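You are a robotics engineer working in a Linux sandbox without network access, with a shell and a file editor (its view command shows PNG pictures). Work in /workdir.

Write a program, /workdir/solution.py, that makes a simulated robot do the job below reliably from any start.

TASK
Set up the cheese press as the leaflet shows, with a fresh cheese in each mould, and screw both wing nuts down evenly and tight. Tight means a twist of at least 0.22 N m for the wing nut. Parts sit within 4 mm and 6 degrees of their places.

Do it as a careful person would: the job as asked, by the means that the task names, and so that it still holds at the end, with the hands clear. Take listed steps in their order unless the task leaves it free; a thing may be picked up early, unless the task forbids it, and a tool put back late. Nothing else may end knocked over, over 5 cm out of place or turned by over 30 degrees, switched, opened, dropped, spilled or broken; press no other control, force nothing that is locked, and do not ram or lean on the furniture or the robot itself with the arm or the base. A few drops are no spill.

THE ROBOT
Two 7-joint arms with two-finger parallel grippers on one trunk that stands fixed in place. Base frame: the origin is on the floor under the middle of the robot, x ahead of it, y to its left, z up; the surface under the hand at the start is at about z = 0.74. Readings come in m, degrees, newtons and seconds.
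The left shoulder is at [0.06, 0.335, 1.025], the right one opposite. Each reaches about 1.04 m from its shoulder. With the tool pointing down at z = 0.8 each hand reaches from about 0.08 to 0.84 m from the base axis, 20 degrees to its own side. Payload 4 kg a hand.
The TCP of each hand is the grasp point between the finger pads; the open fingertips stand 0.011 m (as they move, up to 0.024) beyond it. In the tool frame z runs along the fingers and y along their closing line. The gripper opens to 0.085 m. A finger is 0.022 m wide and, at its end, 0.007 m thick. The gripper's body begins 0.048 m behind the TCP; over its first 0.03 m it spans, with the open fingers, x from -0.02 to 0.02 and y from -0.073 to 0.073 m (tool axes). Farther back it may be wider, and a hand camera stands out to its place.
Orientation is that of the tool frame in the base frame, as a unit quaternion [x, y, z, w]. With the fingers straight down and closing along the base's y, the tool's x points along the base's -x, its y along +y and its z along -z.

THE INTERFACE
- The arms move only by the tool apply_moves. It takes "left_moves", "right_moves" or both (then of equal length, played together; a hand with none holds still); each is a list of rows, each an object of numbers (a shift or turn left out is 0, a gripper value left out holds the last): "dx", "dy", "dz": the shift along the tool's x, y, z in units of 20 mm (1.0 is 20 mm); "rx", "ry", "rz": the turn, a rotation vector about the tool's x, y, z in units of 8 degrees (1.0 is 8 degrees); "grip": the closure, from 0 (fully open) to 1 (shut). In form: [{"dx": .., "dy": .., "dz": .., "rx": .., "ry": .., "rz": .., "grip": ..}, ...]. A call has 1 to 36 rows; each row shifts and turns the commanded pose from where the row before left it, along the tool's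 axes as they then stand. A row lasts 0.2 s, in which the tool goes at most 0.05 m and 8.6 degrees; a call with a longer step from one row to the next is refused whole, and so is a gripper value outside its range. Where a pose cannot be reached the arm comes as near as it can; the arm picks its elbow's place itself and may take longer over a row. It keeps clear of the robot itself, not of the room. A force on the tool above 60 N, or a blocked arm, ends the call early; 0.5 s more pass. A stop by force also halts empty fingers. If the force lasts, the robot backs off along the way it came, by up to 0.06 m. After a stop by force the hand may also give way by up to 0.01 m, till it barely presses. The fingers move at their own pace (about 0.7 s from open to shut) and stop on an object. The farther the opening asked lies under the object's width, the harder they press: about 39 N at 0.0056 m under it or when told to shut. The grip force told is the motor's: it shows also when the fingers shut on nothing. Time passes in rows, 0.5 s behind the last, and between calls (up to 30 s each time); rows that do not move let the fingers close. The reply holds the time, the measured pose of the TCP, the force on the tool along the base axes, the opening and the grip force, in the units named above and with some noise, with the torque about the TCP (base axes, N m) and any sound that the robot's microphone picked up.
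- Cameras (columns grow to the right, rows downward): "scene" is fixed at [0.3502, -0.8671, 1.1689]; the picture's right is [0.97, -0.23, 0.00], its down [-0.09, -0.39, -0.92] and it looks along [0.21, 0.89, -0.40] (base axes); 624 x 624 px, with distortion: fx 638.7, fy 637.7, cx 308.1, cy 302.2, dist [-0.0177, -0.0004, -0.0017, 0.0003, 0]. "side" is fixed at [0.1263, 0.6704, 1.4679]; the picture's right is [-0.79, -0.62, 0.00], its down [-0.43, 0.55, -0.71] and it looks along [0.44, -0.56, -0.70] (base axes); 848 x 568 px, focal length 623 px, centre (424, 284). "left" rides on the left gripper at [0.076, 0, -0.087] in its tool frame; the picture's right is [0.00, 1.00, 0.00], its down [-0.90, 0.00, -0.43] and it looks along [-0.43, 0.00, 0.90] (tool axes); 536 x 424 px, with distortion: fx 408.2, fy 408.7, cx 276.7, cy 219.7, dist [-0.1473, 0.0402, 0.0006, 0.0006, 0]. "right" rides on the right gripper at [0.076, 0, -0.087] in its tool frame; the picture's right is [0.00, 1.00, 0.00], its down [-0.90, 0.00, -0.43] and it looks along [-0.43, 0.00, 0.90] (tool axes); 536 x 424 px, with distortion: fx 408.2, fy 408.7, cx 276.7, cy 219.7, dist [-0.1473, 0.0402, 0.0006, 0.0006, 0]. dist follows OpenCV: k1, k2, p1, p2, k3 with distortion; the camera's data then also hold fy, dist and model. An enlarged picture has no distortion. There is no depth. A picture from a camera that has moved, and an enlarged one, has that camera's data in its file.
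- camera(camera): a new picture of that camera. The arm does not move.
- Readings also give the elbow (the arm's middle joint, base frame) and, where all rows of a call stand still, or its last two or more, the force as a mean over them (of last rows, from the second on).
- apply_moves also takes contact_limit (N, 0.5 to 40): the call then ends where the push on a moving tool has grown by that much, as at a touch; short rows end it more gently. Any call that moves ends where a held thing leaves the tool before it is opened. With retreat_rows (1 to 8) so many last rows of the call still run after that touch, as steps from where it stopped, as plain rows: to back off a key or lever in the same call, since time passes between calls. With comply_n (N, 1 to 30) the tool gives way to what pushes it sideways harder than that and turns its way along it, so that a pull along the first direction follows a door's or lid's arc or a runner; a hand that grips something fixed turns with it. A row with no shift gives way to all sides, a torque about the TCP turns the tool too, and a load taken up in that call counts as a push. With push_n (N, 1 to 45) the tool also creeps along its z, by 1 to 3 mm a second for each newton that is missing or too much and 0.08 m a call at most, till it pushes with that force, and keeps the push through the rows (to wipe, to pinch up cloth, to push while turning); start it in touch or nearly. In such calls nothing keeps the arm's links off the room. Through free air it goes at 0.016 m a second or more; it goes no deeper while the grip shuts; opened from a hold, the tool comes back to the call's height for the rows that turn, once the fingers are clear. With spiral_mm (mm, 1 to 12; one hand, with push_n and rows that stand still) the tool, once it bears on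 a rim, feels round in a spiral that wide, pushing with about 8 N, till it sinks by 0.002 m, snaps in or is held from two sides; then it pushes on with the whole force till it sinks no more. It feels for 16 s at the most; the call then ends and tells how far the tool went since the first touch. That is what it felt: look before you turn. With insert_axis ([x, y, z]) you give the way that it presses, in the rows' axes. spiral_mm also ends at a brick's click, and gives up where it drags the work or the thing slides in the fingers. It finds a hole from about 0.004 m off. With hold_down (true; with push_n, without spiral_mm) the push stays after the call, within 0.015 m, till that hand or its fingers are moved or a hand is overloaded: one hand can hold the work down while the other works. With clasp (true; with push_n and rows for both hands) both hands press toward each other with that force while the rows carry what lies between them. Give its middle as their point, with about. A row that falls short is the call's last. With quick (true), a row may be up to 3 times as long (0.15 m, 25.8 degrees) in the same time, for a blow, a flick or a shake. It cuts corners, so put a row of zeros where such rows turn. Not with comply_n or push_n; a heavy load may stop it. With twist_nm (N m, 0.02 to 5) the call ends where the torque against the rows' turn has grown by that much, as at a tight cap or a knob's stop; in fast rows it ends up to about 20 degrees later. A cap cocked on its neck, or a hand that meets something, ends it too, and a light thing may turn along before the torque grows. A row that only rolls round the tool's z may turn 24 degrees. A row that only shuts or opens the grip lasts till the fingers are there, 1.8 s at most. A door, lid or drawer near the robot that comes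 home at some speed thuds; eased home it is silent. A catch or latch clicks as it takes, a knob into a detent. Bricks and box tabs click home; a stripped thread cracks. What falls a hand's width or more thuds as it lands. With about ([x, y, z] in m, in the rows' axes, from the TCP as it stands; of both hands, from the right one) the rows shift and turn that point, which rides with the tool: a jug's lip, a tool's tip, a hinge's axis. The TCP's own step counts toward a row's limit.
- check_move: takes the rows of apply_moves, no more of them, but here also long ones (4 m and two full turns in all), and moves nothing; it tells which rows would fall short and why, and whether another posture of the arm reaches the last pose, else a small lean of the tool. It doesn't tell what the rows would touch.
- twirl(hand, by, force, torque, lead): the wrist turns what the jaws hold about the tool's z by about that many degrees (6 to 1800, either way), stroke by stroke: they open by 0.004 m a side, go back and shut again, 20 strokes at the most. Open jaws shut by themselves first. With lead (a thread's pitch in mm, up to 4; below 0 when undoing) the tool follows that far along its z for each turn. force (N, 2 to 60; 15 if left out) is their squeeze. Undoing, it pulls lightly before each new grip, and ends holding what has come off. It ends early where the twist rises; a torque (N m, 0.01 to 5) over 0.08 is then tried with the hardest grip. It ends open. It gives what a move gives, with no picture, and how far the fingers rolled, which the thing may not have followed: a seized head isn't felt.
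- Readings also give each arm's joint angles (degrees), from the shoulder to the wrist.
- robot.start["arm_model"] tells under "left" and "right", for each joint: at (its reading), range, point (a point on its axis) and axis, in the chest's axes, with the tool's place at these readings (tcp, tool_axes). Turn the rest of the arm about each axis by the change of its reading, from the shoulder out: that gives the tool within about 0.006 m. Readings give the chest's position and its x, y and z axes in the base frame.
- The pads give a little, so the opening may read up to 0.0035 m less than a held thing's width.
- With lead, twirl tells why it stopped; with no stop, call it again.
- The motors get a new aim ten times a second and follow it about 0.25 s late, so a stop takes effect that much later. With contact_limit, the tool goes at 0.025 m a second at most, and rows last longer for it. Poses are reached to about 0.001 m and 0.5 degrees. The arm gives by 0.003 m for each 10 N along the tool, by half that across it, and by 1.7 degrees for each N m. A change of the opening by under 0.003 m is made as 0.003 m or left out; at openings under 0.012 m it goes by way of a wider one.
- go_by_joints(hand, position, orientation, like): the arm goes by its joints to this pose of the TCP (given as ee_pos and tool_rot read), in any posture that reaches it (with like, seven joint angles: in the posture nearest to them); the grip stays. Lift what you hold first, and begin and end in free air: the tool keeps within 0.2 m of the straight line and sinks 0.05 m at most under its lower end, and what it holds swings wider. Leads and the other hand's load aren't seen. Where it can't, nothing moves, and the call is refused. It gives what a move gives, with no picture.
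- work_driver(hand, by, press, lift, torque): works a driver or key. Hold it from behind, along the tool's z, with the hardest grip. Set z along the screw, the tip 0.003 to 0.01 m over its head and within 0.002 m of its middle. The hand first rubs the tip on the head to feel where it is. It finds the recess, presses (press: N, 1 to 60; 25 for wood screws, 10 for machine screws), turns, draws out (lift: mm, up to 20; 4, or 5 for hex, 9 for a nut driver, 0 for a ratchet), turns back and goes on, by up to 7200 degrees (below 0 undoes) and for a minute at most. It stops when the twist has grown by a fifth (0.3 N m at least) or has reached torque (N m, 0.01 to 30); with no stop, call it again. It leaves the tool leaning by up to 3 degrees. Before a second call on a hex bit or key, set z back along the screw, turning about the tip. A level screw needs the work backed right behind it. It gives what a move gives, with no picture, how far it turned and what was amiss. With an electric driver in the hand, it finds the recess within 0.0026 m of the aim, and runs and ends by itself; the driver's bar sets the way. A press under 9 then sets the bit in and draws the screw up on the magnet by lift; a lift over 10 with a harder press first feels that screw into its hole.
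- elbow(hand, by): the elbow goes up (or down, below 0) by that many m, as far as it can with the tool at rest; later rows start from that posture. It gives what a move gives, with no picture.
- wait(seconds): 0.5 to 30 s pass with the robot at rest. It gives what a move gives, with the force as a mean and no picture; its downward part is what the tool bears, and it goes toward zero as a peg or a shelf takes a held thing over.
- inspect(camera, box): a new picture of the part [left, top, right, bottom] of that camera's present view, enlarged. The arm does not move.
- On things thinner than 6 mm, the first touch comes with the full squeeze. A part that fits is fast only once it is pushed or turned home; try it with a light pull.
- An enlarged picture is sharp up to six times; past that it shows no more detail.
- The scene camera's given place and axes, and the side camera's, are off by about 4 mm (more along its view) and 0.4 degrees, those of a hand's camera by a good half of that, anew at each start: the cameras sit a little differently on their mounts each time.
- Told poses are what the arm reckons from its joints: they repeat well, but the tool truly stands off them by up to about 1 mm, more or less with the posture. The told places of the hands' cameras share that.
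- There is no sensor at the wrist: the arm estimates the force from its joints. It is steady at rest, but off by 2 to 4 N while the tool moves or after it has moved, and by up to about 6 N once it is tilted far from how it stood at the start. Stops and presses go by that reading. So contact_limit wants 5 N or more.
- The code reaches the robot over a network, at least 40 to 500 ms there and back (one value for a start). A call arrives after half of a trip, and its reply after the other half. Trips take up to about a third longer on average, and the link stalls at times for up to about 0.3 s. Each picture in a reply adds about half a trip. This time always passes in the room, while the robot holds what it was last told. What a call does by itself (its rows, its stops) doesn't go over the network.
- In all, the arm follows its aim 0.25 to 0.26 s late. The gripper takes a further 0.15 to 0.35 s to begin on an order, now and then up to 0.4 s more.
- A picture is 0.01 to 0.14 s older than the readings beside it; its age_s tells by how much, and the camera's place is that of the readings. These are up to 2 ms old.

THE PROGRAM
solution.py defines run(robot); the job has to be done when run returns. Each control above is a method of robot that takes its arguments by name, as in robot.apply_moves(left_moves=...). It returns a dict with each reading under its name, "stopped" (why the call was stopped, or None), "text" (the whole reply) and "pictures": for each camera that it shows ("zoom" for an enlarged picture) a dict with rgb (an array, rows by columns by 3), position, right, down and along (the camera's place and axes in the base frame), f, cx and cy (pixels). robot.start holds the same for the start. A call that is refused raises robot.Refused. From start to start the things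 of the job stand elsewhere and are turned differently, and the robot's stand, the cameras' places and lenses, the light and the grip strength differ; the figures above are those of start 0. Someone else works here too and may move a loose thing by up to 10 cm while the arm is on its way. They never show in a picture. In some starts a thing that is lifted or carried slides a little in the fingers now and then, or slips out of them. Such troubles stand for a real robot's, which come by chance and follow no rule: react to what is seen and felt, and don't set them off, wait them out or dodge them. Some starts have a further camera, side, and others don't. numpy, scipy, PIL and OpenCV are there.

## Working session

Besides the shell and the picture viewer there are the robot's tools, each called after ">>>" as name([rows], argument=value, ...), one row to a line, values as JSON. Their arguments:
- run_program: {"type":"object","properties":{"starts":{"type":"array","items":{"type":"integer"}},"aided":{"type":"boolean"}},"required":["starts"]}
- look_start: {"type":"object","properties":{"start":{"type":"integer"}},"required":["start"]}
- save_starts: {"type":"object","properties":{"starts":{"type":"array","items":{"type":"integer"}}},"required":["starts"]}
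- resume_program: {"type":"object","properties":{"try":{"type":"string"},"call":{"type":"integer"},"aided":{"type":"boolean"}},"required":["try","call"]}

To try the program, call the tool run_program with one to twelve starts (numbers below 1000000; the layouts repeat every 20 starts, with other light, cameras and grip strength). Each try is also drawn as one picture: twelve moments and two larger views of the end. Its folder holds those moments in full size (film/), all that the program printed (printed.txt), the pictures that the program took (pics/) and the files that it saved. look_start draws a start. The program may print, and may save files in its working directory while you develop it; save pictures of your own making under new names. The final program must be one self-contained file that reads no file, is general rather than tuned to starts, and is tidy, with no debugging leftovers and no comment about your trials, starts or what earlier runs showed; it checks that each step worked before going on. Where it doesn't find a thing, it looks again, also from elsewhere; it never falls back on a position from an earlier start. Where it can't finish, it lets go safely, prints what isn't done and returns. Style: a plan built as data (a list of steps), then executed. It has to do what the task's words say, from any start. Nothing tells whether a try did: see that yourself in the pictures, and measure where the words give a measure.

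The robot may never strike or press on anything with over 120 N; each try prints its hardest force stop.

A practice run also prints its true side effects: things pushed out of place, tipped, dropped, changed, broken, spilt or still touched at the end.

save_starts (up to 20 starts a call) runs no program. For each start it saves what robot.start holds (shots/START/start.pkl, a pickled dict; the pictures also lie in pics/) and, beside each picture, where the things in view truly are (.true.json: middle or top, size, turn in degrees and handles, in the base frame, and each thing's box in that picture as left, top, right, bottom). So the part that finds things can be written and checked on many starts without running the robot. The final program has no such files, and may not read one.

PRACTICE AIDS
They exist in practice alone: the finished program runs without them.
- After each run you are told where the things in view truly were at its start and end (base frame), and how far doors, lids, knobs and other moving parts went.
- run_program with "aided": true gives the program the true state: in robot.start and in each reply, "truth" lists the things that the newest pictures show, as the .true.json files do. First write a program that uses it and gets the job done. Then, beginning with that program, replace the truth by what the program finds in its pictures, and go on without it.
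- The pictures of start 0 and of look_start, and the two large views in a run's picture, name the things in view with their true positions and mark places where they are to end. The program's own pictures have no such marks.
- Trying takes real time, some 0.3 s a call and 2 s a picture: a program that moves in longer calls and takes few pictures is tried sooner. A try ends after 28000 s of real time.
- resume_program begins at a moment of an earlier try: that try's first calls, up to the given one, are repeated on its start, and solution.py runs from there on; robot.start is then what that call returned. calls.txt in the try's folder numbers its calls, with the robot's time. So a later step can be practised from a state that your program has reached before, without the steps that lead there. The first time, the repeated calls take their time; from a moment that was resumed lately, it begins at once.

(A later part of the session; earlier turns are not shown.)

>>> run_program(starts=[103,45,14,54], aided=true)

```text
start 103: the program ran to its end; ended at 237 s after 112 calls; force stops 0; side effects: none; picture: runs/046_start103/film.png
truly, at the start (base frame, m): cheese press base middle [0.645, 0.058, 0.819], turned -104.0 degrees; whey pan middle [0.466, 0.171, 0.75], turned -89.0 degrees; draining board middle [0.478, -0.038, 0.758], turned -92.0 degrees; cheese mould middle [0.473, 0.335, 0.765], turned 106.0 degrees; fresh cheese middle [0.566, 0.324, 0.762], turned 105.0 degrees; follower middle [0.707, 0.281, 0.755], turned 134.0 degrees; pusher block middle [0.498, -0.275, 0.755], turned 63.0 degrees; washer middle [0.58, -0.184, 0.759], turned -104.0 degrees; cheese mould middle [0.411, 0.478, 0.765], turned -75.0 degrees; fresh cheese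 middle [0.552, 0.467, 0.762], turned -109.0 degrees; follower middle [0.718, 0.431, 0.755], turned -52.0 degrees; pusher block middle [0.484, -0.176, 0.755], turned -62.0 degrees; washer middle [0.568, -0.233, 0.759], turned -104.0 degrees; crossbar middle [0.528, -0.377, 0.75], turned -9.0 degrees; wing nut middle [0.816, -0.134, 0.749], turned -77.0 degrees; wing nut middle [0.751, -0.188, 0.749], turned -75.0 degrees
truly, at the end (base frame, m): cheese press base middle [0.645, 0.058, 0.819], turned -104.0 degrees; whey pan middle [0.644, 0.06, 0.776], turned -104.0 degrees; draining board middle [0.645, 0.061, 0.788], turned -104.0 degrees; cheese mould middle [0.634, 0.017, 0.803], turned 29.0 degrees; fresh cheese middle [0.566, 0.324, 0.762], turned 105.0 degrees; follower middle [0.707, 0.281, 0.755], turned 134.0 degrees; pusher block middle [0.498, -0.275, 0.755], turned 63.0 degrees; washer middle [0.58, -0.184, 0.759], turned -104.0 degrees; cheese mould middle [0.411, 0.478, 0.765], turned -75.0 degrees; fresh cheese middle [0.552, 0.467, 0.762], turned -109.0 degrees; follower middle [0.718, 0.431, 0.755], turned -52.0 degrees; pusher block middle [0.484, -0.176, 0.755], turned -62.0 degrees; washer middle [0.568, -0.233, 0.759], turned -104.0 degrees; crossbar middle [0.528, -0.377, 0.75], turned -9.0 degrees; wing nut middle [0.816, -0.134, 0.749], turned -77.0 degrees; wing nut middle [0.751, -0.188, 0.749], turned -75.0 degrees
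fit the draining board: the left arm fell 7 mm short

start 45: the program ran to its end; ended at 310 s after 125 calls; force stops 0; side effects: none; picture: runs/046_start45/film.png
truly, at the start (base frame, m): cheese press base middle [0.558, -0.028, 0.819], turned -92.0 degrees; whey pan middle [0.388, 0.141, 0.75], turned -89.0 degrees; draining board middle [0.383, -0.116, 0.758], turned -75.0 degrees; cheese mould middle [0.548, 0.17, 0.765], turned 96.0 degrees; fresh cheese middle [0.64, 0.201, 0.762], turned 85.0 degrees; follower middle [0.433, 0.382, 0.755], turned -46.0 degrees; pusher block middle [0.398, -0.398, 0.755], turned -44.0 degrees; washer middle [0.409, -0.257, 0.759], turned -105.0 degrees; cheese mould middle [0.347, 0.289, 0.765], turned -84.0 degrees; fresh cheese middle [0.506, 0.279, 0.762], turned 66.0 degrees; follower middle [0.594, 0.352, 0.755], turned 125.0 degrees; pusher block middle [0.513, -0.327, 0.755], turned 165.0 degrees; washer middle [0.396, -0.305, 0.759], turned -105.0 degrees; crossbar middle [0.653, -0.361, 0.75], turned 56.0 degrees; wing nut middle [0.316, -0.292, 0.749], turned -77.0 degrees; wing nut middle [0.359, -0.489, 0.749], turned 80.0 degrees
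truly, at the end (base frame, m): cheese press base middle [0.558, -0.028, 0.819], turned -92.0 degrees; whey pan middle [0.558, -0.029, 0.776], turned -92.0 degrees; draining board middle [0.557, -0.029, 0.788], turned -92.0 degrees; cheese mould middle [0.556, -0.076, 0.803], turned -12.0 degrees; fresh cheese middle [0.64, 0.201, 0.762], turned 85.0 degrees; follower middle [0.433, 0.382, 0.755], turned -46.0 degrees; pusher block middle [0.398, -0.398, 0.755], turned -44.0 degrees; washer middle [0.409, -0.257, 0.759], turned -105.0 degrees; cheese mould middle [0.347, 0.289, 0.765], turned -84.0 degrees; fresh cheese middle [0.506, 0.279, 0.762], turned 66.0 degrees; follower middle [0.594, 0.352, 0.755], turned 125.0 degrees; pusher block middle [0.513, -0.327, 0.755], turned 165.0 degrees; washer middle [0.396, -0.305, 0.759], turned -105.0 degrees; crossbar middle [0.653, -0.361, 0.75], turned 56.0 degrees; wing nut middle [0.316, -0.292, 0.749], turned -77.0 degrees; wing nut middle [0.359, -0.489, 0.749], turned 80.0 degrees
fit the draining board: the draining board stays 8.0 mm above its place

start 14: the program ran to its end; ended at 363 s after 144 calls; force stops 0; side effects: none; picture: runs/046_start14/film.png
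truly, at the start (base frame, m): cheese press base middle [0.611, -0.036, 0.819], turned -88.0 degrees; whey pan middle [0.45, 0.108, 0.75], turned -100.0 degrees; draining board middle [0.457, -0.122, 0.758], turned -86.0 degrees; cheese mould middle [0.569, 0.187, 0.765], turned 65.0 degrees; fresh cheese middle [0.57, 0.403, 0.762], turned -108.0 degrees; follower middle [0.689, 0.203, 0.755], turned 2.0 degrees; pusher block middle [0.746, -0.349, 0.755], turned -58.0 degrees; washer middle [0.57, -0.241, 0.759], turned -105.0 degrees; cheese mould middle [0.441, 0.347, 0.765], turned -56.0 degrees; fresh cheese middle [0.536, 0.285, 0.762], turned 173.0 degrees; follower middle [0.704, 0.346, 0.755], turned 151.0 degrees; pusher block middle [0.648, -0.397, 0.755], turned 52.0 degrees; washer middle [0.557, -0.29, 0.759], turned -105.0 degrees; crossbar middle [0.743, -0.144, 0.75], turned 96.0 degrees; wing nut middle [0.455, -0.298, 0.749], turned -19.0 degrees; wing nut middle [0.821, -0.189, 0.749], turned 103.0 degrees
truly, at the end (base frame, m): cheese press base middle [0.611, -0.036, 0.819], turned -88.0 degrees; whey pan middle [0.611, -0.037, 0.776], turned -88.0 degrees; draining board middle [0.612, -0.036, 0.788], turned -88.0 degrees; cheese mould middle [0.614, -0.083, 0.803], turned 58.0 degrees; fresh cheese middle [0.57, 0.403, 0.762], turned -108.0 degrees; follower middle [0.689, 0.203, 0.755], turned 2.0 degrees; pusher block middle [0.746, -0.349, 0.755], turned -58.0 degrees; washer middle [0.57, -0.241, 0.759], turned -105.0 degrees; cheese mould middle [0.441, 0.347, 0.765], turned -56.0 degrees; fresh cheese middle [0.536, 0.285, 0.762], turned 173.0 degrees; follower middle [0.704, 0.346, 0.755], turned 151.0 degrees; pusher block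 middle [0.648, -0.397, 0.755], turned 52.0 degrees; washer middle [0.557, -0.29, 0.759], turned -105.0 degrees; crossbar middle [0.743, -0.144, 0.75], turned 96.0 degrees; wing nut middle [0.455, -0.298, 0.749], turned -19.0 degrees; wing nut middle [0.821, -0.189, 0.749], turned 103.0 degrees
fit the draining board: the draining board stays 6.0 mm above its place
fit the right mould: the mould slipped out of the fingers

start 54: the program ran to its end; ended at 288 s after 118 calls; force stops 0; side effects: none; picture: runs/046_start54/film.png
truly, at the start (base frame, m): cheese press base middle [0.611, -0.036, 0.819], turned -88.0 degrees; whey pan middle [0.45, 0.108, 0.75], turned -100.0 degrees; draining board middle [0.457, -0.122, 0.758], turned -86.0 degrees; cheese mould middle [0.569, 0.187, 0.765], turned 65.0 degrees; fresh cheese middle [0.57, 0.403, 0.762], turned -109.0 degrees; follower middle [0.689, 0.203, 0.755], turned 2.0 degrees; pusher block middle [0.746, -0.349, 0.755], turned -58.0 degrees; washer middle [0.57, -0.241, 0.759], turned -105.0 degrees; cheese mould middle [0.441, 0.347, 0.765], turned -56.0 degrees; fresh cheese middle [0.536, 0.285, 0.762], turned 173.0 degrees; follower middle [0.705, 0.346, 0.755], turned 151.0 degrees; pusher block middle [0.648, -0.398, 0.755], turned 52.0 degrees; washer middle [0.557, -0.29, 0.759], turned -105.0 degrees; crossbar middle [0.743, -0.144, 0.75], turned 96.0 degrees; wing nut middle [0.455, -0.299, 0.749], turned -19.0 degrees; wing nut middle [0.821, -0.189, 0.749], turned 103.0 degrees
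truly, at the end (base frame, m): cheese press base middle [0.611, -0.036, 0.819], turned -88.0 degrees; whey pan middle [0.61, -0.036, 0.776], turned -88.0 degrees; draining board middle [0.611, -0.037, 0.788], turned -88.0 degrees; cheese mould middle [0.612, -0.083, 0.803], turned 21.0 degrees; fresh cheese middle [0.57, 0.403, 0.762], turned -109.0 degrees; follower middle [0.689, 0.203, 0.755], turned 2.0 degrees; pusher block middle [0.746, -0.349, 0.755], turned -58.0 degrees; washer middle [0.57, -0.241, 0.759], turned -105.0 degrees; cheese mould middle [0.441, 0.347, 0.765], turned -56.0 degrees; fresh cheese middle [0.536, 0.285, 0.762], turned 173.0 degrees; follower middle [0.705, 0.346, 0.755], turned 151.0 degrees; pusher block middle [0.648, -0.398, 0.755], turned 52.0 degrees; washer middle [0.557, -0.29, 0.759], turned -105.0 degrees; crossbar middle [0.743, -0.144, 0.75], turned 96.0 degrees; wing nut middle [0.455, -0.299, 0.749], turned -19.0 degrees; wing nut middle [0.821, -0.189, 0.749], turned 103.0 degrees
fit the whey pan: the whey pan is not where it was
fit the draining board: the draining board stays 7.3 mm above its place
```

```bash
cd /workdir; for s in 103 45 14 54; do echo == $s; awk '/DONE 1 /{p=1} /DONE 2 /{p=0} p' runs/046_start$s/log.txt | grep -v check_hold | cut -c1-210 | sed 's/doubt.*moved/moved/'; done
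```

```text
== 103
46 110s DONE 1 fit the whey pan cpu 49
46 110s  pick draining board left cost 0.1 (478 -37 781) yaw 148 lean 0 -> (645 59 811) yaw 136 lean 0 fine
48 114s    #17 locate draining board q 0.45 seen 0.75 moved (-0.9 -0.3 0.0) (0.0 0.0 -0.1) err(-1.2 0.5 -0.5) dyaw 0.3 tilt 0.0/0
48 114s    #17 locate draining board q 0.46 seen 0.75 moved (-0.9 -0.3 0.0) (0.0 0.0 -0.0) err(-1.2 0.5 -0.5) dyaw 0.3 tilt 0.0/0
49 118s    feel off (-0.1 0.1 -0.8) rot (-0.1 -0.2 0.1) F [ 4.1 -2.1  1.1]
52 122s    held 0.0133 35.0
54 125s    #18 locate whey pan q 0.62 seen 0.23 moved (-2.5 -4.2 0.0) (0.0 0.0 0.0) err(-3.0 -3.3 0.0) dyaw 0.3 tilt 0.0/0
54 125s    OWN OFFSET
56 131s    feel off (1.2 0.5 2.4) rot (-0.1 0.1 0.1) F [ 5.2 -0.9  3.9]
58 133s TROUBLE Short the left arm fell 7 mm short
59 136s    short: clock: 136.3 left_ee_pos: [0.6393, 0.0548, 1.1329] left_tool_rot: [0.946, -0.313, 0.08, 0.011] left_ft_force: [2.1, -1.3, -0.5] left_ft_torque: [0.31, 0.28, -0.02] left_grip_width: 0.0128 left
62 143s    #20 locate base q 0.45 seen 0.48 moved (-0.3 0.8 0.0) (0.0 0.0 -0.2) err(-1.5 -0.6 0.5) dyaw -0.0 tilt 0.0/0
62 143s    #20 locate base q 0.42 seen 0.48 moved (-0.2 0.8 0.0) (0.0 0.0 -0.2) err(-1.4 -0.6 0.5) dyaw 0.1 tilt 0.0/0
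64 148s    #21 locate whey pan q 0.52 seen 0.41 moved (-0.6 1.1 0.0) (0.0 0.0 0.1) err(-1.6 0.7 -0.0) dyaw 0.1 tilt 0.0/0
64 148s    #21 locate whey pan q 0.52 seen 0.40 moved (-0.6 1.1 0.0) (0.0 0.0 0.1) err(-1.5 0.7 -0.0) dyaw 0.1 tilt 0.0/0
64 148s    #21 locate whey pan q 0.55 seen 0.88 moved (0.0 -0.1 0.0) (0.0 0.0 -0.0) err(-1.6 0.6 -0.0) dyaw 0.1 tilt 0.0/0
66 153s    feel off (0.0 -0.1 -0.2) rot (0.0 0.1 -0.0) F [ 2.2 -1.5  0. ]
68 156s    feel off (0.0 -0.4 0.0) rot (0.0 0.1 -0.0) F [ 3.4 -0.3  0.6]
73 162s    #24 amiss base q 0.52 seen 0.88 moved (1.4 -0.1 0.0) (0.0 0.0 0.0) err(-0.4 -0.2 0.5) dyaw 0.1 tilt 0.0/0
73 162s    #24 amiss draining board q 0.62 seen 0.84 moved (0.3 0.4 0.0) (0.0 0.0 0.2) err(-0.7 -0.7 -0.5) dyaw 0.2 tilt 0.0/0
73 162s  AMISS draining board 0 left (2.3 0.4) -0.1 true(2.0 0.0) 0
75 169s    feel off (0.2 -0.1 -0.4) rot (-0.1 0.2 0.3) F [1.1 1.1 0.1]
79 174s    feel off (0.2 -0.3 -0.4) rot (0.0 0.3 -0.1) F [1.8 0.2 2.4]
83 179s    #25 amiss base q 0.52 seen 0.88 moved (1.3 -0.2 0.0) (0.0 0.0 0.0) err(-0.5 -0.3 0.5) dyaw 0.1 tilt 0.0/0
83 179s    #25 amiss draining board q 0.51 seen 0.80 moved (-0.1 0.2 0.0) (-0.0 -0.0 -0.7) err(-0.5 -0.8 -0.5) dyaw -0.9 tilt 0.0/0
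83 179s  AMISS draining board 0 left (0.0 0.5) 1.0 true(0.0 0.0) 0
85 183s    #26 examine draining board q 0.60 seen 0.64 moved (-0.2 0.4 -1.5) (-0.7 -0.8 -0.2) err(-0.9 -0.3 -2.0) dyaw -0.4 tilt 1.1/0
85 183s    #26 examine draining board q 0.53 seen 0.64 moved (-0.3 0.6 0.0) (-0.0 -0.0 -0.1) err(-0.7 -0.3 -0.5) dyaw -0.3 tilt 0.0/0
85 183s    #26 locate draining board q 0.54 seen 0.66 moved (-0.3 0.6 0.0) (-0.0 -0.0 -0.1) err(-0.7 -0.3 -0.5) dyaw -0.3 tilt 0.0/0
85 183s    #26 locate draining board q 0.53 seen 0.64 moved (-0.3 0.6 0.0) (-0.0 -0.0 -0.1) err(-0.7 -0.3 -0.5) dyaw -0.3 tilt 0.0/0
== 45
47 128s DONE 1 fit the whey pan cpu 48
47 128s  pick draining board right cost 0.0 (381 -118 781) yaw -135 lean 0 -> (558 -30 811) yaw -152 lean 0 fine
54 156s    #17 locate draining board q 0.54 seen 0.75 moved (2.4 1.5 0.0) (0.0 0.0 -0.1) err(0.4 -0.9 -0.5) dyaw -0.2 tilt 0.0/0
54 156s    #17 locate draining board q 0.54 seen 0.75 moved (2.4 1.5 0.0) (0.0 0.0 -0.1) err(0.4 -0.9 -0.5) dyaw -0.2 tilt 0.0/0
55 161s    feel off (0.7 -0.4 -0.8) rot (-0.1 0.3 -0.2) F [-0.2  0.   0.5]
58 166s    held 0.0137 27.1
60 171s    #18 locate whey pan q 0.65 seen 0.33 moved (-3.0 -0.8 0.0) (0.0 0.0 0.3) err(-3.0 -0.4 0.0) dyaw 0.2 tilt 0.0/0
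60 171s    OWN OFFSET
62 177s    stop stopped in row 10 (right hand): CONTACT F [1.7, -0.5, -0.6] Tz 0.0
62 177s    feel off (0.6 -0.5 6.0) rot (0.3 0.3 -0.0) F [ 1.7 -0.5 -0.6]
63 177s TROUBLE Trouble the draining board stays 8.0 mm above its place
66 183s    #20 locate base q 0.50 seen 0.46 moved (-0.1 -0.7 0.0) (0.0 0.0 -0.3) err(-1.0 -2.1 0.5) dyaw -0.2 tilt 0.0/0
66 183s    #20 locate base q 0.50 seen 0.46 moved (-0.1 -0.7 0.0) (0.0 0.0 -0.3) err(-1.0 -2.1 0.5) dyaw -0.2 tilt 0.0/0
68 188s    #21 locate whey pan q 0.64 seen 0.33 moved (1.1 0.1 0.0) (0.0 0.0 0.1) err(-0.5 -0.7 -0.0) dyaw 0.0 tilt 0.0/0
68 188s    #21 locate whey pan q 0.59 seen 0.78 moved (-0.1 -0.1 0.0) (0.0 0.0 -0.1) err(-0.5 -0.7 -0.0) dyaw -0.1 tilt 0.0/0
70 195s    feel off (0.4 0.7 -0.1) rot (-0.1 -0.3 0.3) F [ 1.5 -0.3 -0.3]
72 198s    feel off (0.3 0.4 1.0) rot (-0.2 -0.2 0.1) F [1.6 0.5 2.9]
77 206s    #24 amiss base q 0.51 seen 0.86 moved (-1.4 0.9 0.0) (0.0 0.0 0.2) err(-1.9 -1.3 0.5) dyaw -0.0 tilt 0.0/0
77 206s    #24 amiss draining board q 0.64 seen 0.81 moved (-2.2 -0.5 0.0) (0.0 0.0 0.1) err(-2.1 -0.9 -0.5) dyaw 0.1 tilt 0.0/0
77 206s  AMISS draining board 0 right (1.2 2.7) -0.2 true(1.0 3.0) 0
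79 214s    feel off (0.2 0.6 -0.6) rot (-0.1 0.2 -0.1) F [0.9 0.4 1.4]
83 219s    feel off (0.5 -0.2 -0.1) rot (-0.1 0.2 0.1) F [ 1.1 -0.9  1.3]
87 226s    #25 amiss base q 0.50 seen 0.87 moved (-1.4 0.8 0.0) (0.0 0.0 0.2) err(-1.9 -1.4 0.5) dyaw -0.0 tilt 0.0/0
87 226s    #25 amiss draining board q 0.53 seen 0.79 moved (-4.0 -0.3 0.0) (-0.0 -0.0 2.3) err(-3.2 -1.2 -0.5) dyaw 2.1 tilt 0.0/0
87 226s  AMISS draining board 0 right (1.3 -0.2) -2.2 true(0.0 0.0) 0
89 234s    feel off (-0.4 -0.2 -0.1) rot (-0.0 -0.3 0.2) F [-0.1 -0.8  1.7]
93 239s    feel off (-0.3 0.6 0.3) rot (-0.1 -0.3 0.1) F [-1.6 -1.2  0.7]
97 246s    #26 amiss base q 0.51 seen 0.84 moved (-1.6 0.8 0.0) (0.0 0.0 0.2) err(-2.1 -1.3 0.5) dyaw -0.0 tilt 0.0/0
97 246s    #26 amiss draining board q 0.57 seen 0.77 moved (-1.6 -0.5 0.0) (-0.0 -0.0 1.3) err(-1.8 -1.0 -0.5) dyaw -0.0 tilt 0.0/0
97 246s  AMISS draining board 0 right (-2.2 -0.3) 1.0 true(-2.0 0.0) 1
99 254s    feel off (0.3 0.3 0.3) rot (0.0 -0.0 -0.4) F [ 1.7 -1.7  2.2]
103 260s    feel off (0.4 -0.1 0.3) rot (0.1 -0.0 0.0) F [ 2.4  0.2 -0.3]
107 265s    #27 examine draining board q 0.48 seen 0.66 moved (-0.4 0.2 0.7) (0.9 -1.5 1.1) err(0.1 0.0 0.2) dyaw -0.2 tilt 1.7/0
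107 265s    #27 examine draining board q 0.54 seen 0.71 moved (-1.1 -0.2 0.0) (-0.0 -0.0 1.3) err(-0.1 -0.2 -0.5) dyaw -0.0 tilt 0.0/0
107 265s    #27 locate draining board q 0.54 seen 0.71 moved (-1.1 -0.2 0.0) (-0.0 -0.0 1.3) err(-0.1 -0.2 -0.5) dyaw -0.0 tilt 0.0/0
107 265s    #27 locate draining board q 0.54 seen 0.70 moved (-1.1 -0.2 0.0) (-0.0 -0.0 1.3) err(-0.1 -0.2 -0.5) dyaw -0.0 tilt 0.0/0
== 14
47 119s DONE 1 fit the whey pan cpu 49
47 119s  pick draining board right cost 0.0 (455 -123 781) yaw -147 lean 0 -> (611 -35 811) yaw -148 lean 0 fine
51 130s    #17 locate draining board q 0.58 seen 0.75 moved (1.6 -0.4 0.0) (0.0 0.0 0.1) err(-0.4 -1.6 -0.5) dyaw -0.5 tilt 0.0/0
52 134s    feel off (0.5 0.4 0.4) rot (0.2 0.1 -0.4) F [-0.3  2.3  0.6]
55 138s    held 0.0132 40.9
57 144s    #18 locate whey pan q 0.65 seen 0.32 moved (-1.0 -3.5 0.0) (0.0 0.0 -0.5) err(-0.5 -1.4 0.0) dyaw -0.6 tilt 0.0/0
57 144s    OWN OFFSET
59 149s    feel off (2.1 -0.1 4.0) rot (0.4 0.1 -0.1) F [1.2 1.7 4.6]
60 149s TROUBLE Trouble the draining board stays 6.0 mm above its place
63 154s    #20 locate base q 0.50 seen 0.43 moved (-1.4 -0.7 0.0) (0.0 0.0 0.3) err(-1.3 -1.7 0.5) dyaw -0.3 tilt 0.0/0
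63 154s    #20 locate base q 0.50 seen 0.41 moved (-1.3 -0.7 0.0) (0.0 0.0 0.3) err(-1.3 -1.7 0.5) dyaw -0.3 tilt 0.0/0
65 159s    #21 locate whey pan q 0.64 seen 0.38 moved (0.6 -0.9 0.0) (0.0 0.0 0.2) err(-0.8 -1.4 0.0) dyaw -0.2 tilt 0.0/0
65 159s    #21 locate whey pan q 0.58 seen 0.84 moved (-0.2 -0.0 0.0) (0.0 0.0 -0.0) err(-1.0 -1.4 0.0) dyaw -0.2 tilt 0.0/0
67 165s    feel off (0.6 0.2 0.6) rot (-0.2 -0.0 -0.1) F [ 0.4  0.4 -1.3]
69 168s    feel off (0.4 -0.2 0.6) rot (-0.2 -0.0 -0.1) F [-0.3  0.1 -1. ]
74 174s    #24 amiss base q 0.56 seen 0.87 moved (-0.6 0.5 0.0) (0.0 0.0 0.0) err(-1.7 -1.7 0.5) dyaw -0.2 tilt 0.0/0
74 174s    #24 amiss draining board q 0.65 seen 0.84 moved (-1.3 -0.9 0.0) (0.0 0.0 0.0) err(-2.2 -2.0 -0.5) dyaw -0.2 tilt 0.0/0
74 174s  AMISS draining board 0 right (0.4 2.3) -0.0 true(0.0 2.0) 0
76 182s    feel off (0.4 0.2 -0.5) rot (-0.0 0.2 -0.2) F [0.2 0.8 1.2]
80 187s    feel off (0.6 0.3 -0.4) rot (-0.0 0.2 -0.2) F [ 1.7 -0.8 -0.4]
84 192s    #25 amiss base q 0.55 seen 0.87 moved (-0.7 0.7 0.0) (0.0 0.0 0.0) err(-1.8 -1.5 0.5) dyaw -0.2 tilt 0.0/0
84 192s    #25 amiss draining board q 0.57 seen 0.84 moved (-1.9 -0.8 0.0) (-0.0 0.0 0.1) err(-2.7 -1.3 -0.5) dyaw -0.1 tilt 0.0/0
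84 192s  AMISS draining board 0 right (-0.1 -0.2) -0.1 true(-1.0 0.0) 0
86 197s    #26 examine draining board q 0.65 seen 0.68 moved (-0.3 -0.9 -0.7) (0.5 -0.5 -0.1) err(-1.3 -1.6 -1.2) dyaw -0.3 tilt 0.8/0
86 197s    #26 examine draining board q 0.62 seen 0.66 moved (-0.3 -1.0 0.0) (0.0 -0.0 -0.0) err(-1.2 -1.5 -0.5) dyaw -0.2 tilt 0.0/0
86 197s    #26 locate draining board q 0.62 seen 0.67 moved (-0.3 -1.0 0.0) (0.0 -0.0 -0.0) err(-1.2 -1.5 -0.5) dyaw -0.2 tilt 0.0/0
== 54
62 170s DONE 1 fit the whey pan cpu 61
62 170s  pick draining board right cost 0.0 (458 -123 781) yaw -146 lean 0 -> (609 -36 811) yaw -149 lean 0 fine
65 179s    #23 locate draining board q 0.54 seen 0.75 moved (0.6 0.3 0.0) (0.0 0.0 -0.1) err(1.4 -0.4 -0.5) dyaw -0.4 tilt 0.0/0
65 179s    #23 locate draining board q 0.54 seen 0.75 moved (0.6 0.3 0.0) (0.0 0.0 -0.1) err(1.4 -0.4 -0.5) dyaw -0.4 tilt 0.0/0
66 184s    feel off (0.0 -0.5 -0.4) rot (-0.3 0.2 0.0) F [-1.  -2.5  2.2]
69 188s    held 0.0132 36.5
71 193s    #24 locate whey pan q 0.70 seen 0.35 moved (1.1 -0.2 0.0) (0.0 0.0 0.5) err(0.4 -0.5 0.0) dyaw -0.4 tilt 0.0/0
71 193s    OWN OFFSET
73 199s    stop stopped in row 10 (right hand): CONTACT F [-0.6, -2.0, -1.3] Tz -0.06
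73 199s    feel off (0.5 -0.3 5.2) rot (0.5 0.1 -0.1) F [-0.6 -2.  -1.3]
74 199s TROUBLE Trouble the draining board stays 7.3 mm above its place
77 204s    #26 locate base q 0.51 seen 0.45 moved (0.9 -0.1 0.0) (0.0 0.0 -0.3) err(0.9 -0.7 0.5) dyaw -0.1 tilt 0.0/0
77 204s    #26 locate base q 0.51 seen 0.45 moved (0.9 -0.1 0.0) (0.0 0.0 -0.3) err(0.9 -0.7 0.5) dyaw -0.1 tilt 0.0/0
79 209s    #27 locate whey pan q 0.70 seen 0.37 moved (-0.2 -0.0 0.0) (0.0 0.0 0.2) err(0.7 -0.5 0.0) dyaw -0.5 tilt 0.0/0
79 209s    #27 locate whey pan q 0.66 seen 0.83 moved (0.1 -0.0 0.0) (0.0 0.0 -0.0) err(0.7 -0.6 0.0) dyaw -0.5 tilt 0.0/0
81 214s    feel off (-0.0 0.2 -0.0) rot (-0.0 0.1 -0.0) F [-0.1 -2.6 -0.5]
83 218s    feel off (-0.3 -0.0 0.3) rot (-0.0 -0.0 -0.0) F [-0.9 -2.6  0. ]
88 224s    #30 amiss base q 0.60 seen 0.85 moved (-0.5 -0.1 0.0) (0.0 0.0 -0.0) err(0.3 -0.8 0.5) dyaw -0.0 tilt 0.0/0
88 224s    #30 amiss draining board q 0.56 seen 0.79 moved (-0.4 -0.8 0.0) (0.0 0.0 0.1) err(-0.3 -1.2 -0.5) dyaw -0.4 tilt 0.0/0
88 224s  AMISS draining board 0 right (1.6 1.4) 0.4 true(1.0 1.0) 0
90 232s    feel off (-0.2 -0.2 -0.8) rot (-0.1 -0.2 -0.0) F [-0.7 -2.5  1.4]
94 237s    feel off (-0.1 0.1 0.2) rot (-0.1 -0.2 0.2) F [-1.9 -4.1  1.4]
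98 243s    #31 amiss base q 0.61 seen 0.87 moved (-0.2 0.1 0.0) (0.0 0.0 -0.0) err(0.6 -0.6 0.5) dyaw -0.0 tilt 0.0/0
98 243s    #31 amiss draining board q 0.58 seen 0.84 moved (0.9 -0.2 0.0) (-0.0 -0.0 0.1) err(0.6 -0.1 -0.5) dyaw -0.0 tilt 0.0/0
98 243s  AMISS draining board 0 right (-0.9 -0.6) -0.0 true(-1.0 0.0) 0
100 247s    #32 examine draining board q 0.55 seen 0.68 moved (0.9 0.0 -1.2) (0.7 -0.7 0.0) err(0.4 -0.0 -1.7) dyaw -0.1 tilt 1.0/0
100 247s    #32 examine draining board q 0.54 seen 0.60 moved (1.3 -0.0 0.0) (-0.0 -0.0 0.2) err(0.9 0.1 -0.5) dyaw 0.1 tilt 0.0/0
100 247s    #32 locate draining board q 0.56 seen 0.57 moved (1.3 -0.0 0.0) (-0.0 -0.0 0.1) err(0.9 0.1 -0.5) dyaw -0.0 tilt 0.0/0
```

```bash
cd /workdir; cat src/d_arm.py
```

```text
# ---------------------------------------------------------------------------------------- arms

UPPER_ARM, FOREARM = 0.4208, 0.3143
NEAREST, FARTHEST = 0.26, 0.727
SHARPEST = np.cos(np.radians(112))
ROW_KEYS = "dx", "dy", "dz", "rx", "ry", "rz"
READINGS = "ee_pos", "tool_rot", "ft_torque", "grip_width", "finger_force", "elbow", "joint angles"
LET_GO = "left the tool"
SAG = 0.035
SHARES = np.linspace(0, 1, 21)
FREE_AIR = 1.14

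Load = namedtuple("Load", "thing grip pose")


class Slipped(Trouble):
    """The held part has left the fingers."""


class Short(Trouble):
    """An arm has not got to where it was sent."""

    def __init__(self, hand, gap):
        super().__init__(f"the {hand.name} arm fell {gap / MM:.0f} mm short")
        self.hand = hand


def pointing(yaw, pitch=0.0):
    """The tool pointing down; at yaw 0 its camera is toward the robot, and pitch raises the camera."""
    return spin(Z, yaw) @ spin(Y, pitch) @ np.diag([-1.0, 1.0, -1.0])


def yaw_and_lean(R):
    lean = unit(np.array([R[1, 2], -R[0, 2], 0])) * np.degrees(np.arccos(min(-R[2, 2], 1)))
    return bearing(-(spin(lean, -1) @ R)[:, 0]), lean


class Hand:
    """One arm with its gripper and camera; aim is the pose that it was last told to hold."""

    def __init__(self, robot, name, side):
        self.robot, self.name, self.side = robot, name, side
        self.shoulder = np.array(robot.start["chest position"]) + (0.06, 0.335 * side, 0)
        self.lens = robot.start["pictures"][name]
        self.load, self.parked = None, False
        self.read(robot.start)
        self.resync()
        self.told_mount = self.mount = self.pose.inverse() @ camera_pose(self.lens)

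    def read(self, reply):
        position, turn, self.torque, self.opening, self.squeeze, self.elbow, joints = (
            np.array(reply[f"{self.name}_{key}"]) for key in READINGS)
        self.pose, self.wrist_roll = Pose(position, Rotation.from_quat(turn).as_matrix()), -self.side * joints[6]
        self.contorted = abs(joints[2]) > 100 and joints[1] < -15 or abs(joints[4]) > 60 and joints[5] < -10

    def resync(self):
        self.aim, self.landings = self.pose, 1

    @property
    def downward(self):
        return (-self.aim.R[2]).tolist()

    def arm(self, pose):
        """The line from the shoulder to the wrist."""
        return pose.p - WRIST * pose.R[:, 2] - self.shoulder

    def heading(self, pose):
        """The wrist's roll: 0 with the camera away from the shoulder. It cannot pass through 180."""
        return wrap(yaw_and_lean(pose.R)[0] - bearing(self.arm(pose)) - 180)

    def turn_to(self, goal):
        present = self.wrist_roll + wrap(self.heading(self.aim) - self.wrist_roll)
        return self.heading(goal) - present + wrap(bearing(self.arm(goal)) - bearing(self.arm(self.aim)))

    def forearm(self, pose):
        """The forearm's direction with the elbow up."""
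        arm = self.arm(pose)
        reach = np.clip(norm(arm), NEAREST, FARTHEST)
        dip = np.degrees(np.arccos((reach ** 2 + FOREARM ** 2 - UPPER_ARM ** 2) / (2 * reach * FOREARM)))
        return spin(unit(np.array([-arm[1], arm[0], 0])), dip) @ unit(arm)

    def posture(self, pose):
        """The joint angles with the elbow up. Where the tool leans far out, the wrist is bent backward."""
        arm, forearm, tool = self.arm(pose), self.forearm(pose), pose.R[:, 2]
        upper, hinge = unit(arm - FOREARM * forearm), unit(np.cross(Z, arm))
        shoulder, elbow, wrist = np.degrees(np.arccos(np.clip([upper[2], upper @ forearm, forearm @ tool], -1, 1)))
        rolls = np.array([bearing(tool @ np.c_[np.cross(hinge, forearm), hinge]), -bearing(forearm @ pose.R)])
        if abs(rolls).min() > 50 and abs(rolls).max() > 140:
            rolls, wrist = wrap(rolls + 180), -wrist
        swing, forearm_roll, tool_roll = self.side * np.r_[-bearing(arm), rolls]
        return np.array([swing, shoulder, 0, elbow, forearm_roll, wrist, tool_roll])

    def strain(self, pose):
        """How awkward a pose is for the arm; infinite if it is out of safe reach."""
        arm, across = self.arm(pose), -self.side * pose.p[1]
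        reach = np.sqrt(arm @ arm)
        ahead = 0.19 if -self.side * arm[1] > 0.22 else 0.1
        if not NEAREST + 0.006 < reach < FARTHEST - 0.006 or pose.R[2, 2] > -0.42 or across > 0.22 or arm[0] < ahead:
            return np.inf
        heading = abs(self.heading(pose))
        if heading > 150 or self.forearm(pose) @ pose.R[:, 2] < SHARPEST + 0.04:
            return np.inf
        return (heading / 150) ** 4 + max(0, reach - 0.69) / 0.04 + max(0, 0.36 - reach) / 0.1 + 2 * max(0, across)

    def leaned(self, pose, pivot=None):
        """The pose, leaned just as far as it takes for the wrist to reach it and to bend to it."""
        for _ in range(25):
            arm, forearm = self.arm(pose), self.forearm(pose)
            excess = norm(arm) - np.clip(norm(arm), NEAREST, FARTHEST)
            overbent = SHARPEST - forearm @ pose.R[:, 2]
            if abs(excess) > 0.0002:
                pose = pose.turned(-unit(np.cross(Z, arm)) * np.clip(150 * excess, -4, 4), pivot)
            elif overbent > 0.002:
                pose = pose.turned(unit(np.cross(pose.R[:, 2], forearm)) * 35 * overbent, pivot)
            else:
                break
        return pose

    def line(self, start, goal, turn=None):
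        """The pose at any share of the straight way, on which the yaw changes by about turn."""
        (yaw, lean), (goal_yaw, goal_lean) = yaw_and_lean(start.R), yaw_and_lean(goal.R)
        turn = wrap(goal_yaw - yaw) if turn is None else turn + wrap(goal_yaw - yaw - turn)
        return lambda t: Pose(start.p + t * (goal.p - start.p),
                              spin(lean + t * (goal_lean - lean), 1) @ pointing(yaw + t * turn))

    def way(self, start, goal, turn=None, step=0.04, detour=np.zeros((len(SHARES), 3))):
        """Poses along the straight line or a detour from it, eased at both ends and at most step apart."""
        line = self.line(start, goal, turn)

        def at(t):
            return self.leaned(line(t).shifted([np.interp(t, SHARES, offsets) for offsets in detour.T]))

        poses = [at(t) for t in SHARES]
        progress = np.cumsum([0] + [max(norm(b.p - a.p) / step, norm(turn_of(a.R.T @ b.R)) / 7.5, 1e-9)
                                    for a, b in zip(poses, poses[1:])])
        strides = np.ones(int(progress[-1] + 2) if progress[-1] > 0.5 else 1)
        strides[[0, -1]] = 0.5
        return [at(t) for t in np.interp(np.cumsum(strides) / strides.sum() * progress[-1], progress, SHARES)]

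    def send(self, rows, **limits):
        reply = self.robot.apply_moves(**{self.name + "_moves": rows}, **limits)
        self.read(reply)
        self.parked = False
        stopped = reply["stopped"]
        if stopped:
            self.resync()
        if self.load and (LET_GO in (stopped or "") or not self.holds(self.load.grip.jaws.width)):
            raise Slipped(f"the {self.load.thing.kind.name} slipped out of the fingers")
        return stopped

    def holds(self, width):
        return max(width - 0.006, width / 3) < self.opening < width + 0.004

    def play(self, poses, opening=None, **limits):
        """Goes through the poses; tells whether one of the limits ended the move early."""
        for first in range(0, len(poses), 36):
            part, rows = poses[first:first + 36], []
            for before, after in zip([self.aim] + part, part):
                step = before.inverse() @ after
                values = np.round(np.r_[step.p / 0.02, turn_of(step.R) / 8], 6)
                rows.append({key: float(value) for key, value in zip(ROW_KEYS, values)})
            if opening is not None:
                rows[0]["grip"] = float(1 - opening / FULL_OPENING)
            stopped = self.send(rows, **limits)
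            if stopped and LET_GO in stopped:
                return self.move(poses[-1], **limits)
            if stopped and not limits:
                raise Trouble(f"the {self.name} arm stopped: {stopped}")
            if stopped:
                return True
            self.settle_on(part[-1], limits)
        return False

    def settle_on(self, aim, limits):
        """Follows the pose that the arm is holding, which shows in where it lands in free air."""
        self.aim = aim
        off, twist = self.pose.p - aim.p, turn_of(self.pose.R @ aim.R.T)
        if "push_n" in limits:
            self.resync()
        elif norm(off) > 0.006 or norm(twist) > 3:
            self.resync()
            raise Short(self, norm(off))
        elif not limits:
            self.landings = min(self.landings + 1, 5)
            self.aim = aim.turned(twist / self.landings).shifted(off / self.landings)

    def move(self, goal, step=0.04, **limits):
        return self.play(self.way(self.aim, goal, step=step), **limits)

    def rise(self, height, step=0.012):
        self.move(self.aim.shifted(height * Z), step)

    def lift_elbow(self):
        """Raises the elbow if it has sunk to one side, where it could meet the furniture."""
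        top = self.shoulder + self.arm(self.pose) - FOREARM * self.forearm(self.pose)
        if top[2] - self.elbow[2] > 0.04:
            self.read(self.robot.elbow(hand=self.name, by=float(top[2] - self.elbow[2])))

    def unwind(self):
        """Goes up as well as it can, and there by its joints into an easy posture if the robot finds a way."""
        for _ in range(8):
            if self.pose.p[2] < FREE_AIR - 0.02:
                with contextlib.suppress(Short):
                    self.rise(FREE_AIR - self.aim.p[2], 0.03)
        easy = Pose((0.42, 0.33 * self.side, FREE_AIR), pointing(180))
        with contextlib.suppress(self.robot.Refused):
            self.read(self.robot.go_by_joints(
                hand=self.name, position=easy.p.tolist(), orientation=Rotation.from_matrix(easy.R).as_quat().tolist(),
                like=self.posture(easy).tolist()))
        self.resync()
        self.parked = False

    def feel(self, goal, limit=6):
        """Comes down onto the goal, gently at the end; tells how far from it something held the hand up."""
        height = max(0, self.aim.p[2] - goal.p[2])
        poses = [self.aim, goal.shifted(height * Z), goal.shifted(min(height, 0.009) * Z), goal]
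        ways = [self.way(a, b, step=step) for a, b, step in zip(poses, poses[1:], (0.005, 0.005, 0.002))]
        touched = self.play(sum(ways, []), contact_limit=limit)
        return norm(self.pose.p - goal.p) if touched else self.pose.p[2] - goal.p[2]

    def wriggle(self):
        """Presses straight down and feels round in a spiral till the held part sinks."""
        self.send([{}, {}], push_n=5, spiral_mm=4, insert_axis=self.downward)
        self.resync()

    def screw_on(self, degrees):
        """Turns the held nut onto its thread, and off again unless it then holds against a light pull."""
        hub, steps = self.aim(self.load.pose.p), np.linspace(0, degrees, 17)[1:]
        self.play([self.aim.turned(-step * Z, hub) for step in steps], push_n=4, insert_axis=self.downward)
        start = self.aim
        self.play([start.shifted(lift * MM * Z) for lift in (1, 2, 3, 4, 4)], contact_limit=15)
        if self.pose.p[2] > start.p[2] + 0.0016:
            self.play([self.aim.turned(step * Z, hub) for step in steps])
            raise Trouble("the wing nut has not taken on its thread")
        self.play([start.shifted(MM * Z)], contact_limit=15)

    def roll(self, degrees, pace):
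        """The poses of a roll about the tool's own axis, clockwise as seen from above."""
        count = max(1, int(np.ceil(abs(degrees) / pace)))
        return [self.aim @ Pose(R=spin(Z, degrees * n / count)) for n in range(1, count + 1)]

    def open_to(self, opening):
        self.send([{"grip": float(1 - opening / FULL_OPENING)}])

    def grasp(self, jaws):
        """Shuts the fingers on a part; on a soft one a little tighter each time, till they just bear."""
        for tighter in (0, 0.0004, 0.0008, 0.0012) if jaws.squeeze else (0,):
            if tighter:
                self.open_to(jaws.width + 0.004)
            self.open_to(jaws.squeeze - tighter)
            self.send([{}] * 3)
            if self.squeeze > 1.9:
                return self.holds(jaws.width)
        return False

    def clearance(self, tool, obstacles, floor, opening=None):
        """The room that the hand and its load have to spare at a pose."""
        gaps = obstacles.gaps(tool, hand_boxes(opening or self.opening), floor) - BOX_MARGINS
        if self.load:
            shape = self.load.thing.kind.shape
            sagging = shape.bounds - np.outer((1, 0), SAG * shape.size[0] * Z)
            gaps = np.r_[gaps, obstacles.gaps(tool @ self.load.pose, sagging[None], floor)]
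        return gaps.min()

    def raised(self, tool, obstacles, floor, spare, opening=None):
        """The pose, raised just as far as it takes to have so much room to spare."""
        while (short := spare - self.clearance(self.leaned(tool), obstacles, floor, opening)) > 0:
            if tool.p[2] > 1.25:
                raise Trouble(f"there is no clear way for the {self.name} hand")
            tool = tool.shifted(np.clip(short + 0.0005, 0.002, 0.02) * Z)
        return tool

    def in_the_way(self, tool, opening=None):
        """What blocks the camera's view: the fingers, and the load if there is one."""
        screens = [(finger_shape(opening or self.opening), tool)]
        return screens + [(self.load.thing.kind.shape, tool @ self.load.pose)] if self.load else screens

    def look(self, box=None):
        """A view from the hand's camera, enlarged if a box is given, and the tool's pose for it."""
        reply = self.robot.inspect(camera=self.name, box=box) if box else self.robot.camera(camera=self.name)
        picture, = reply["pictures"].values()
        tool = camera_pose(picture) @ self.told_mount.inverse()
        return View(picture, tool @ self.mount, self.in_the_way(tool)), tool

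    def calibrate(self):
        """Finds where the camera truly sits from how it sees the hand's own pads."""
        offsets = []
        for opening in (0.045, 0.035, 0.025, 0.04, 0.03):
            self.open_to(opening)
            view, _ = self.look(box=[170, 225, 384, 395])
            view.camera, view.screens = self.told_mount, []
            found = fit([view], pad_strips(self.opening), Pose(), freedom(0.008 * np.eye(3)))
            if found.quality > 0.6:
                offsets.append(found.pose.p)
            if len(offsets) >= 2 and norm(offsets[-1] - offsets[-2]) < 0.0008:
                self.mount = self.told_mount.shifted(-np.mean(offsets[-2:], 0))
                return
        raise Trouble(f"the {self.name} camera does not make out its own fingers")
```

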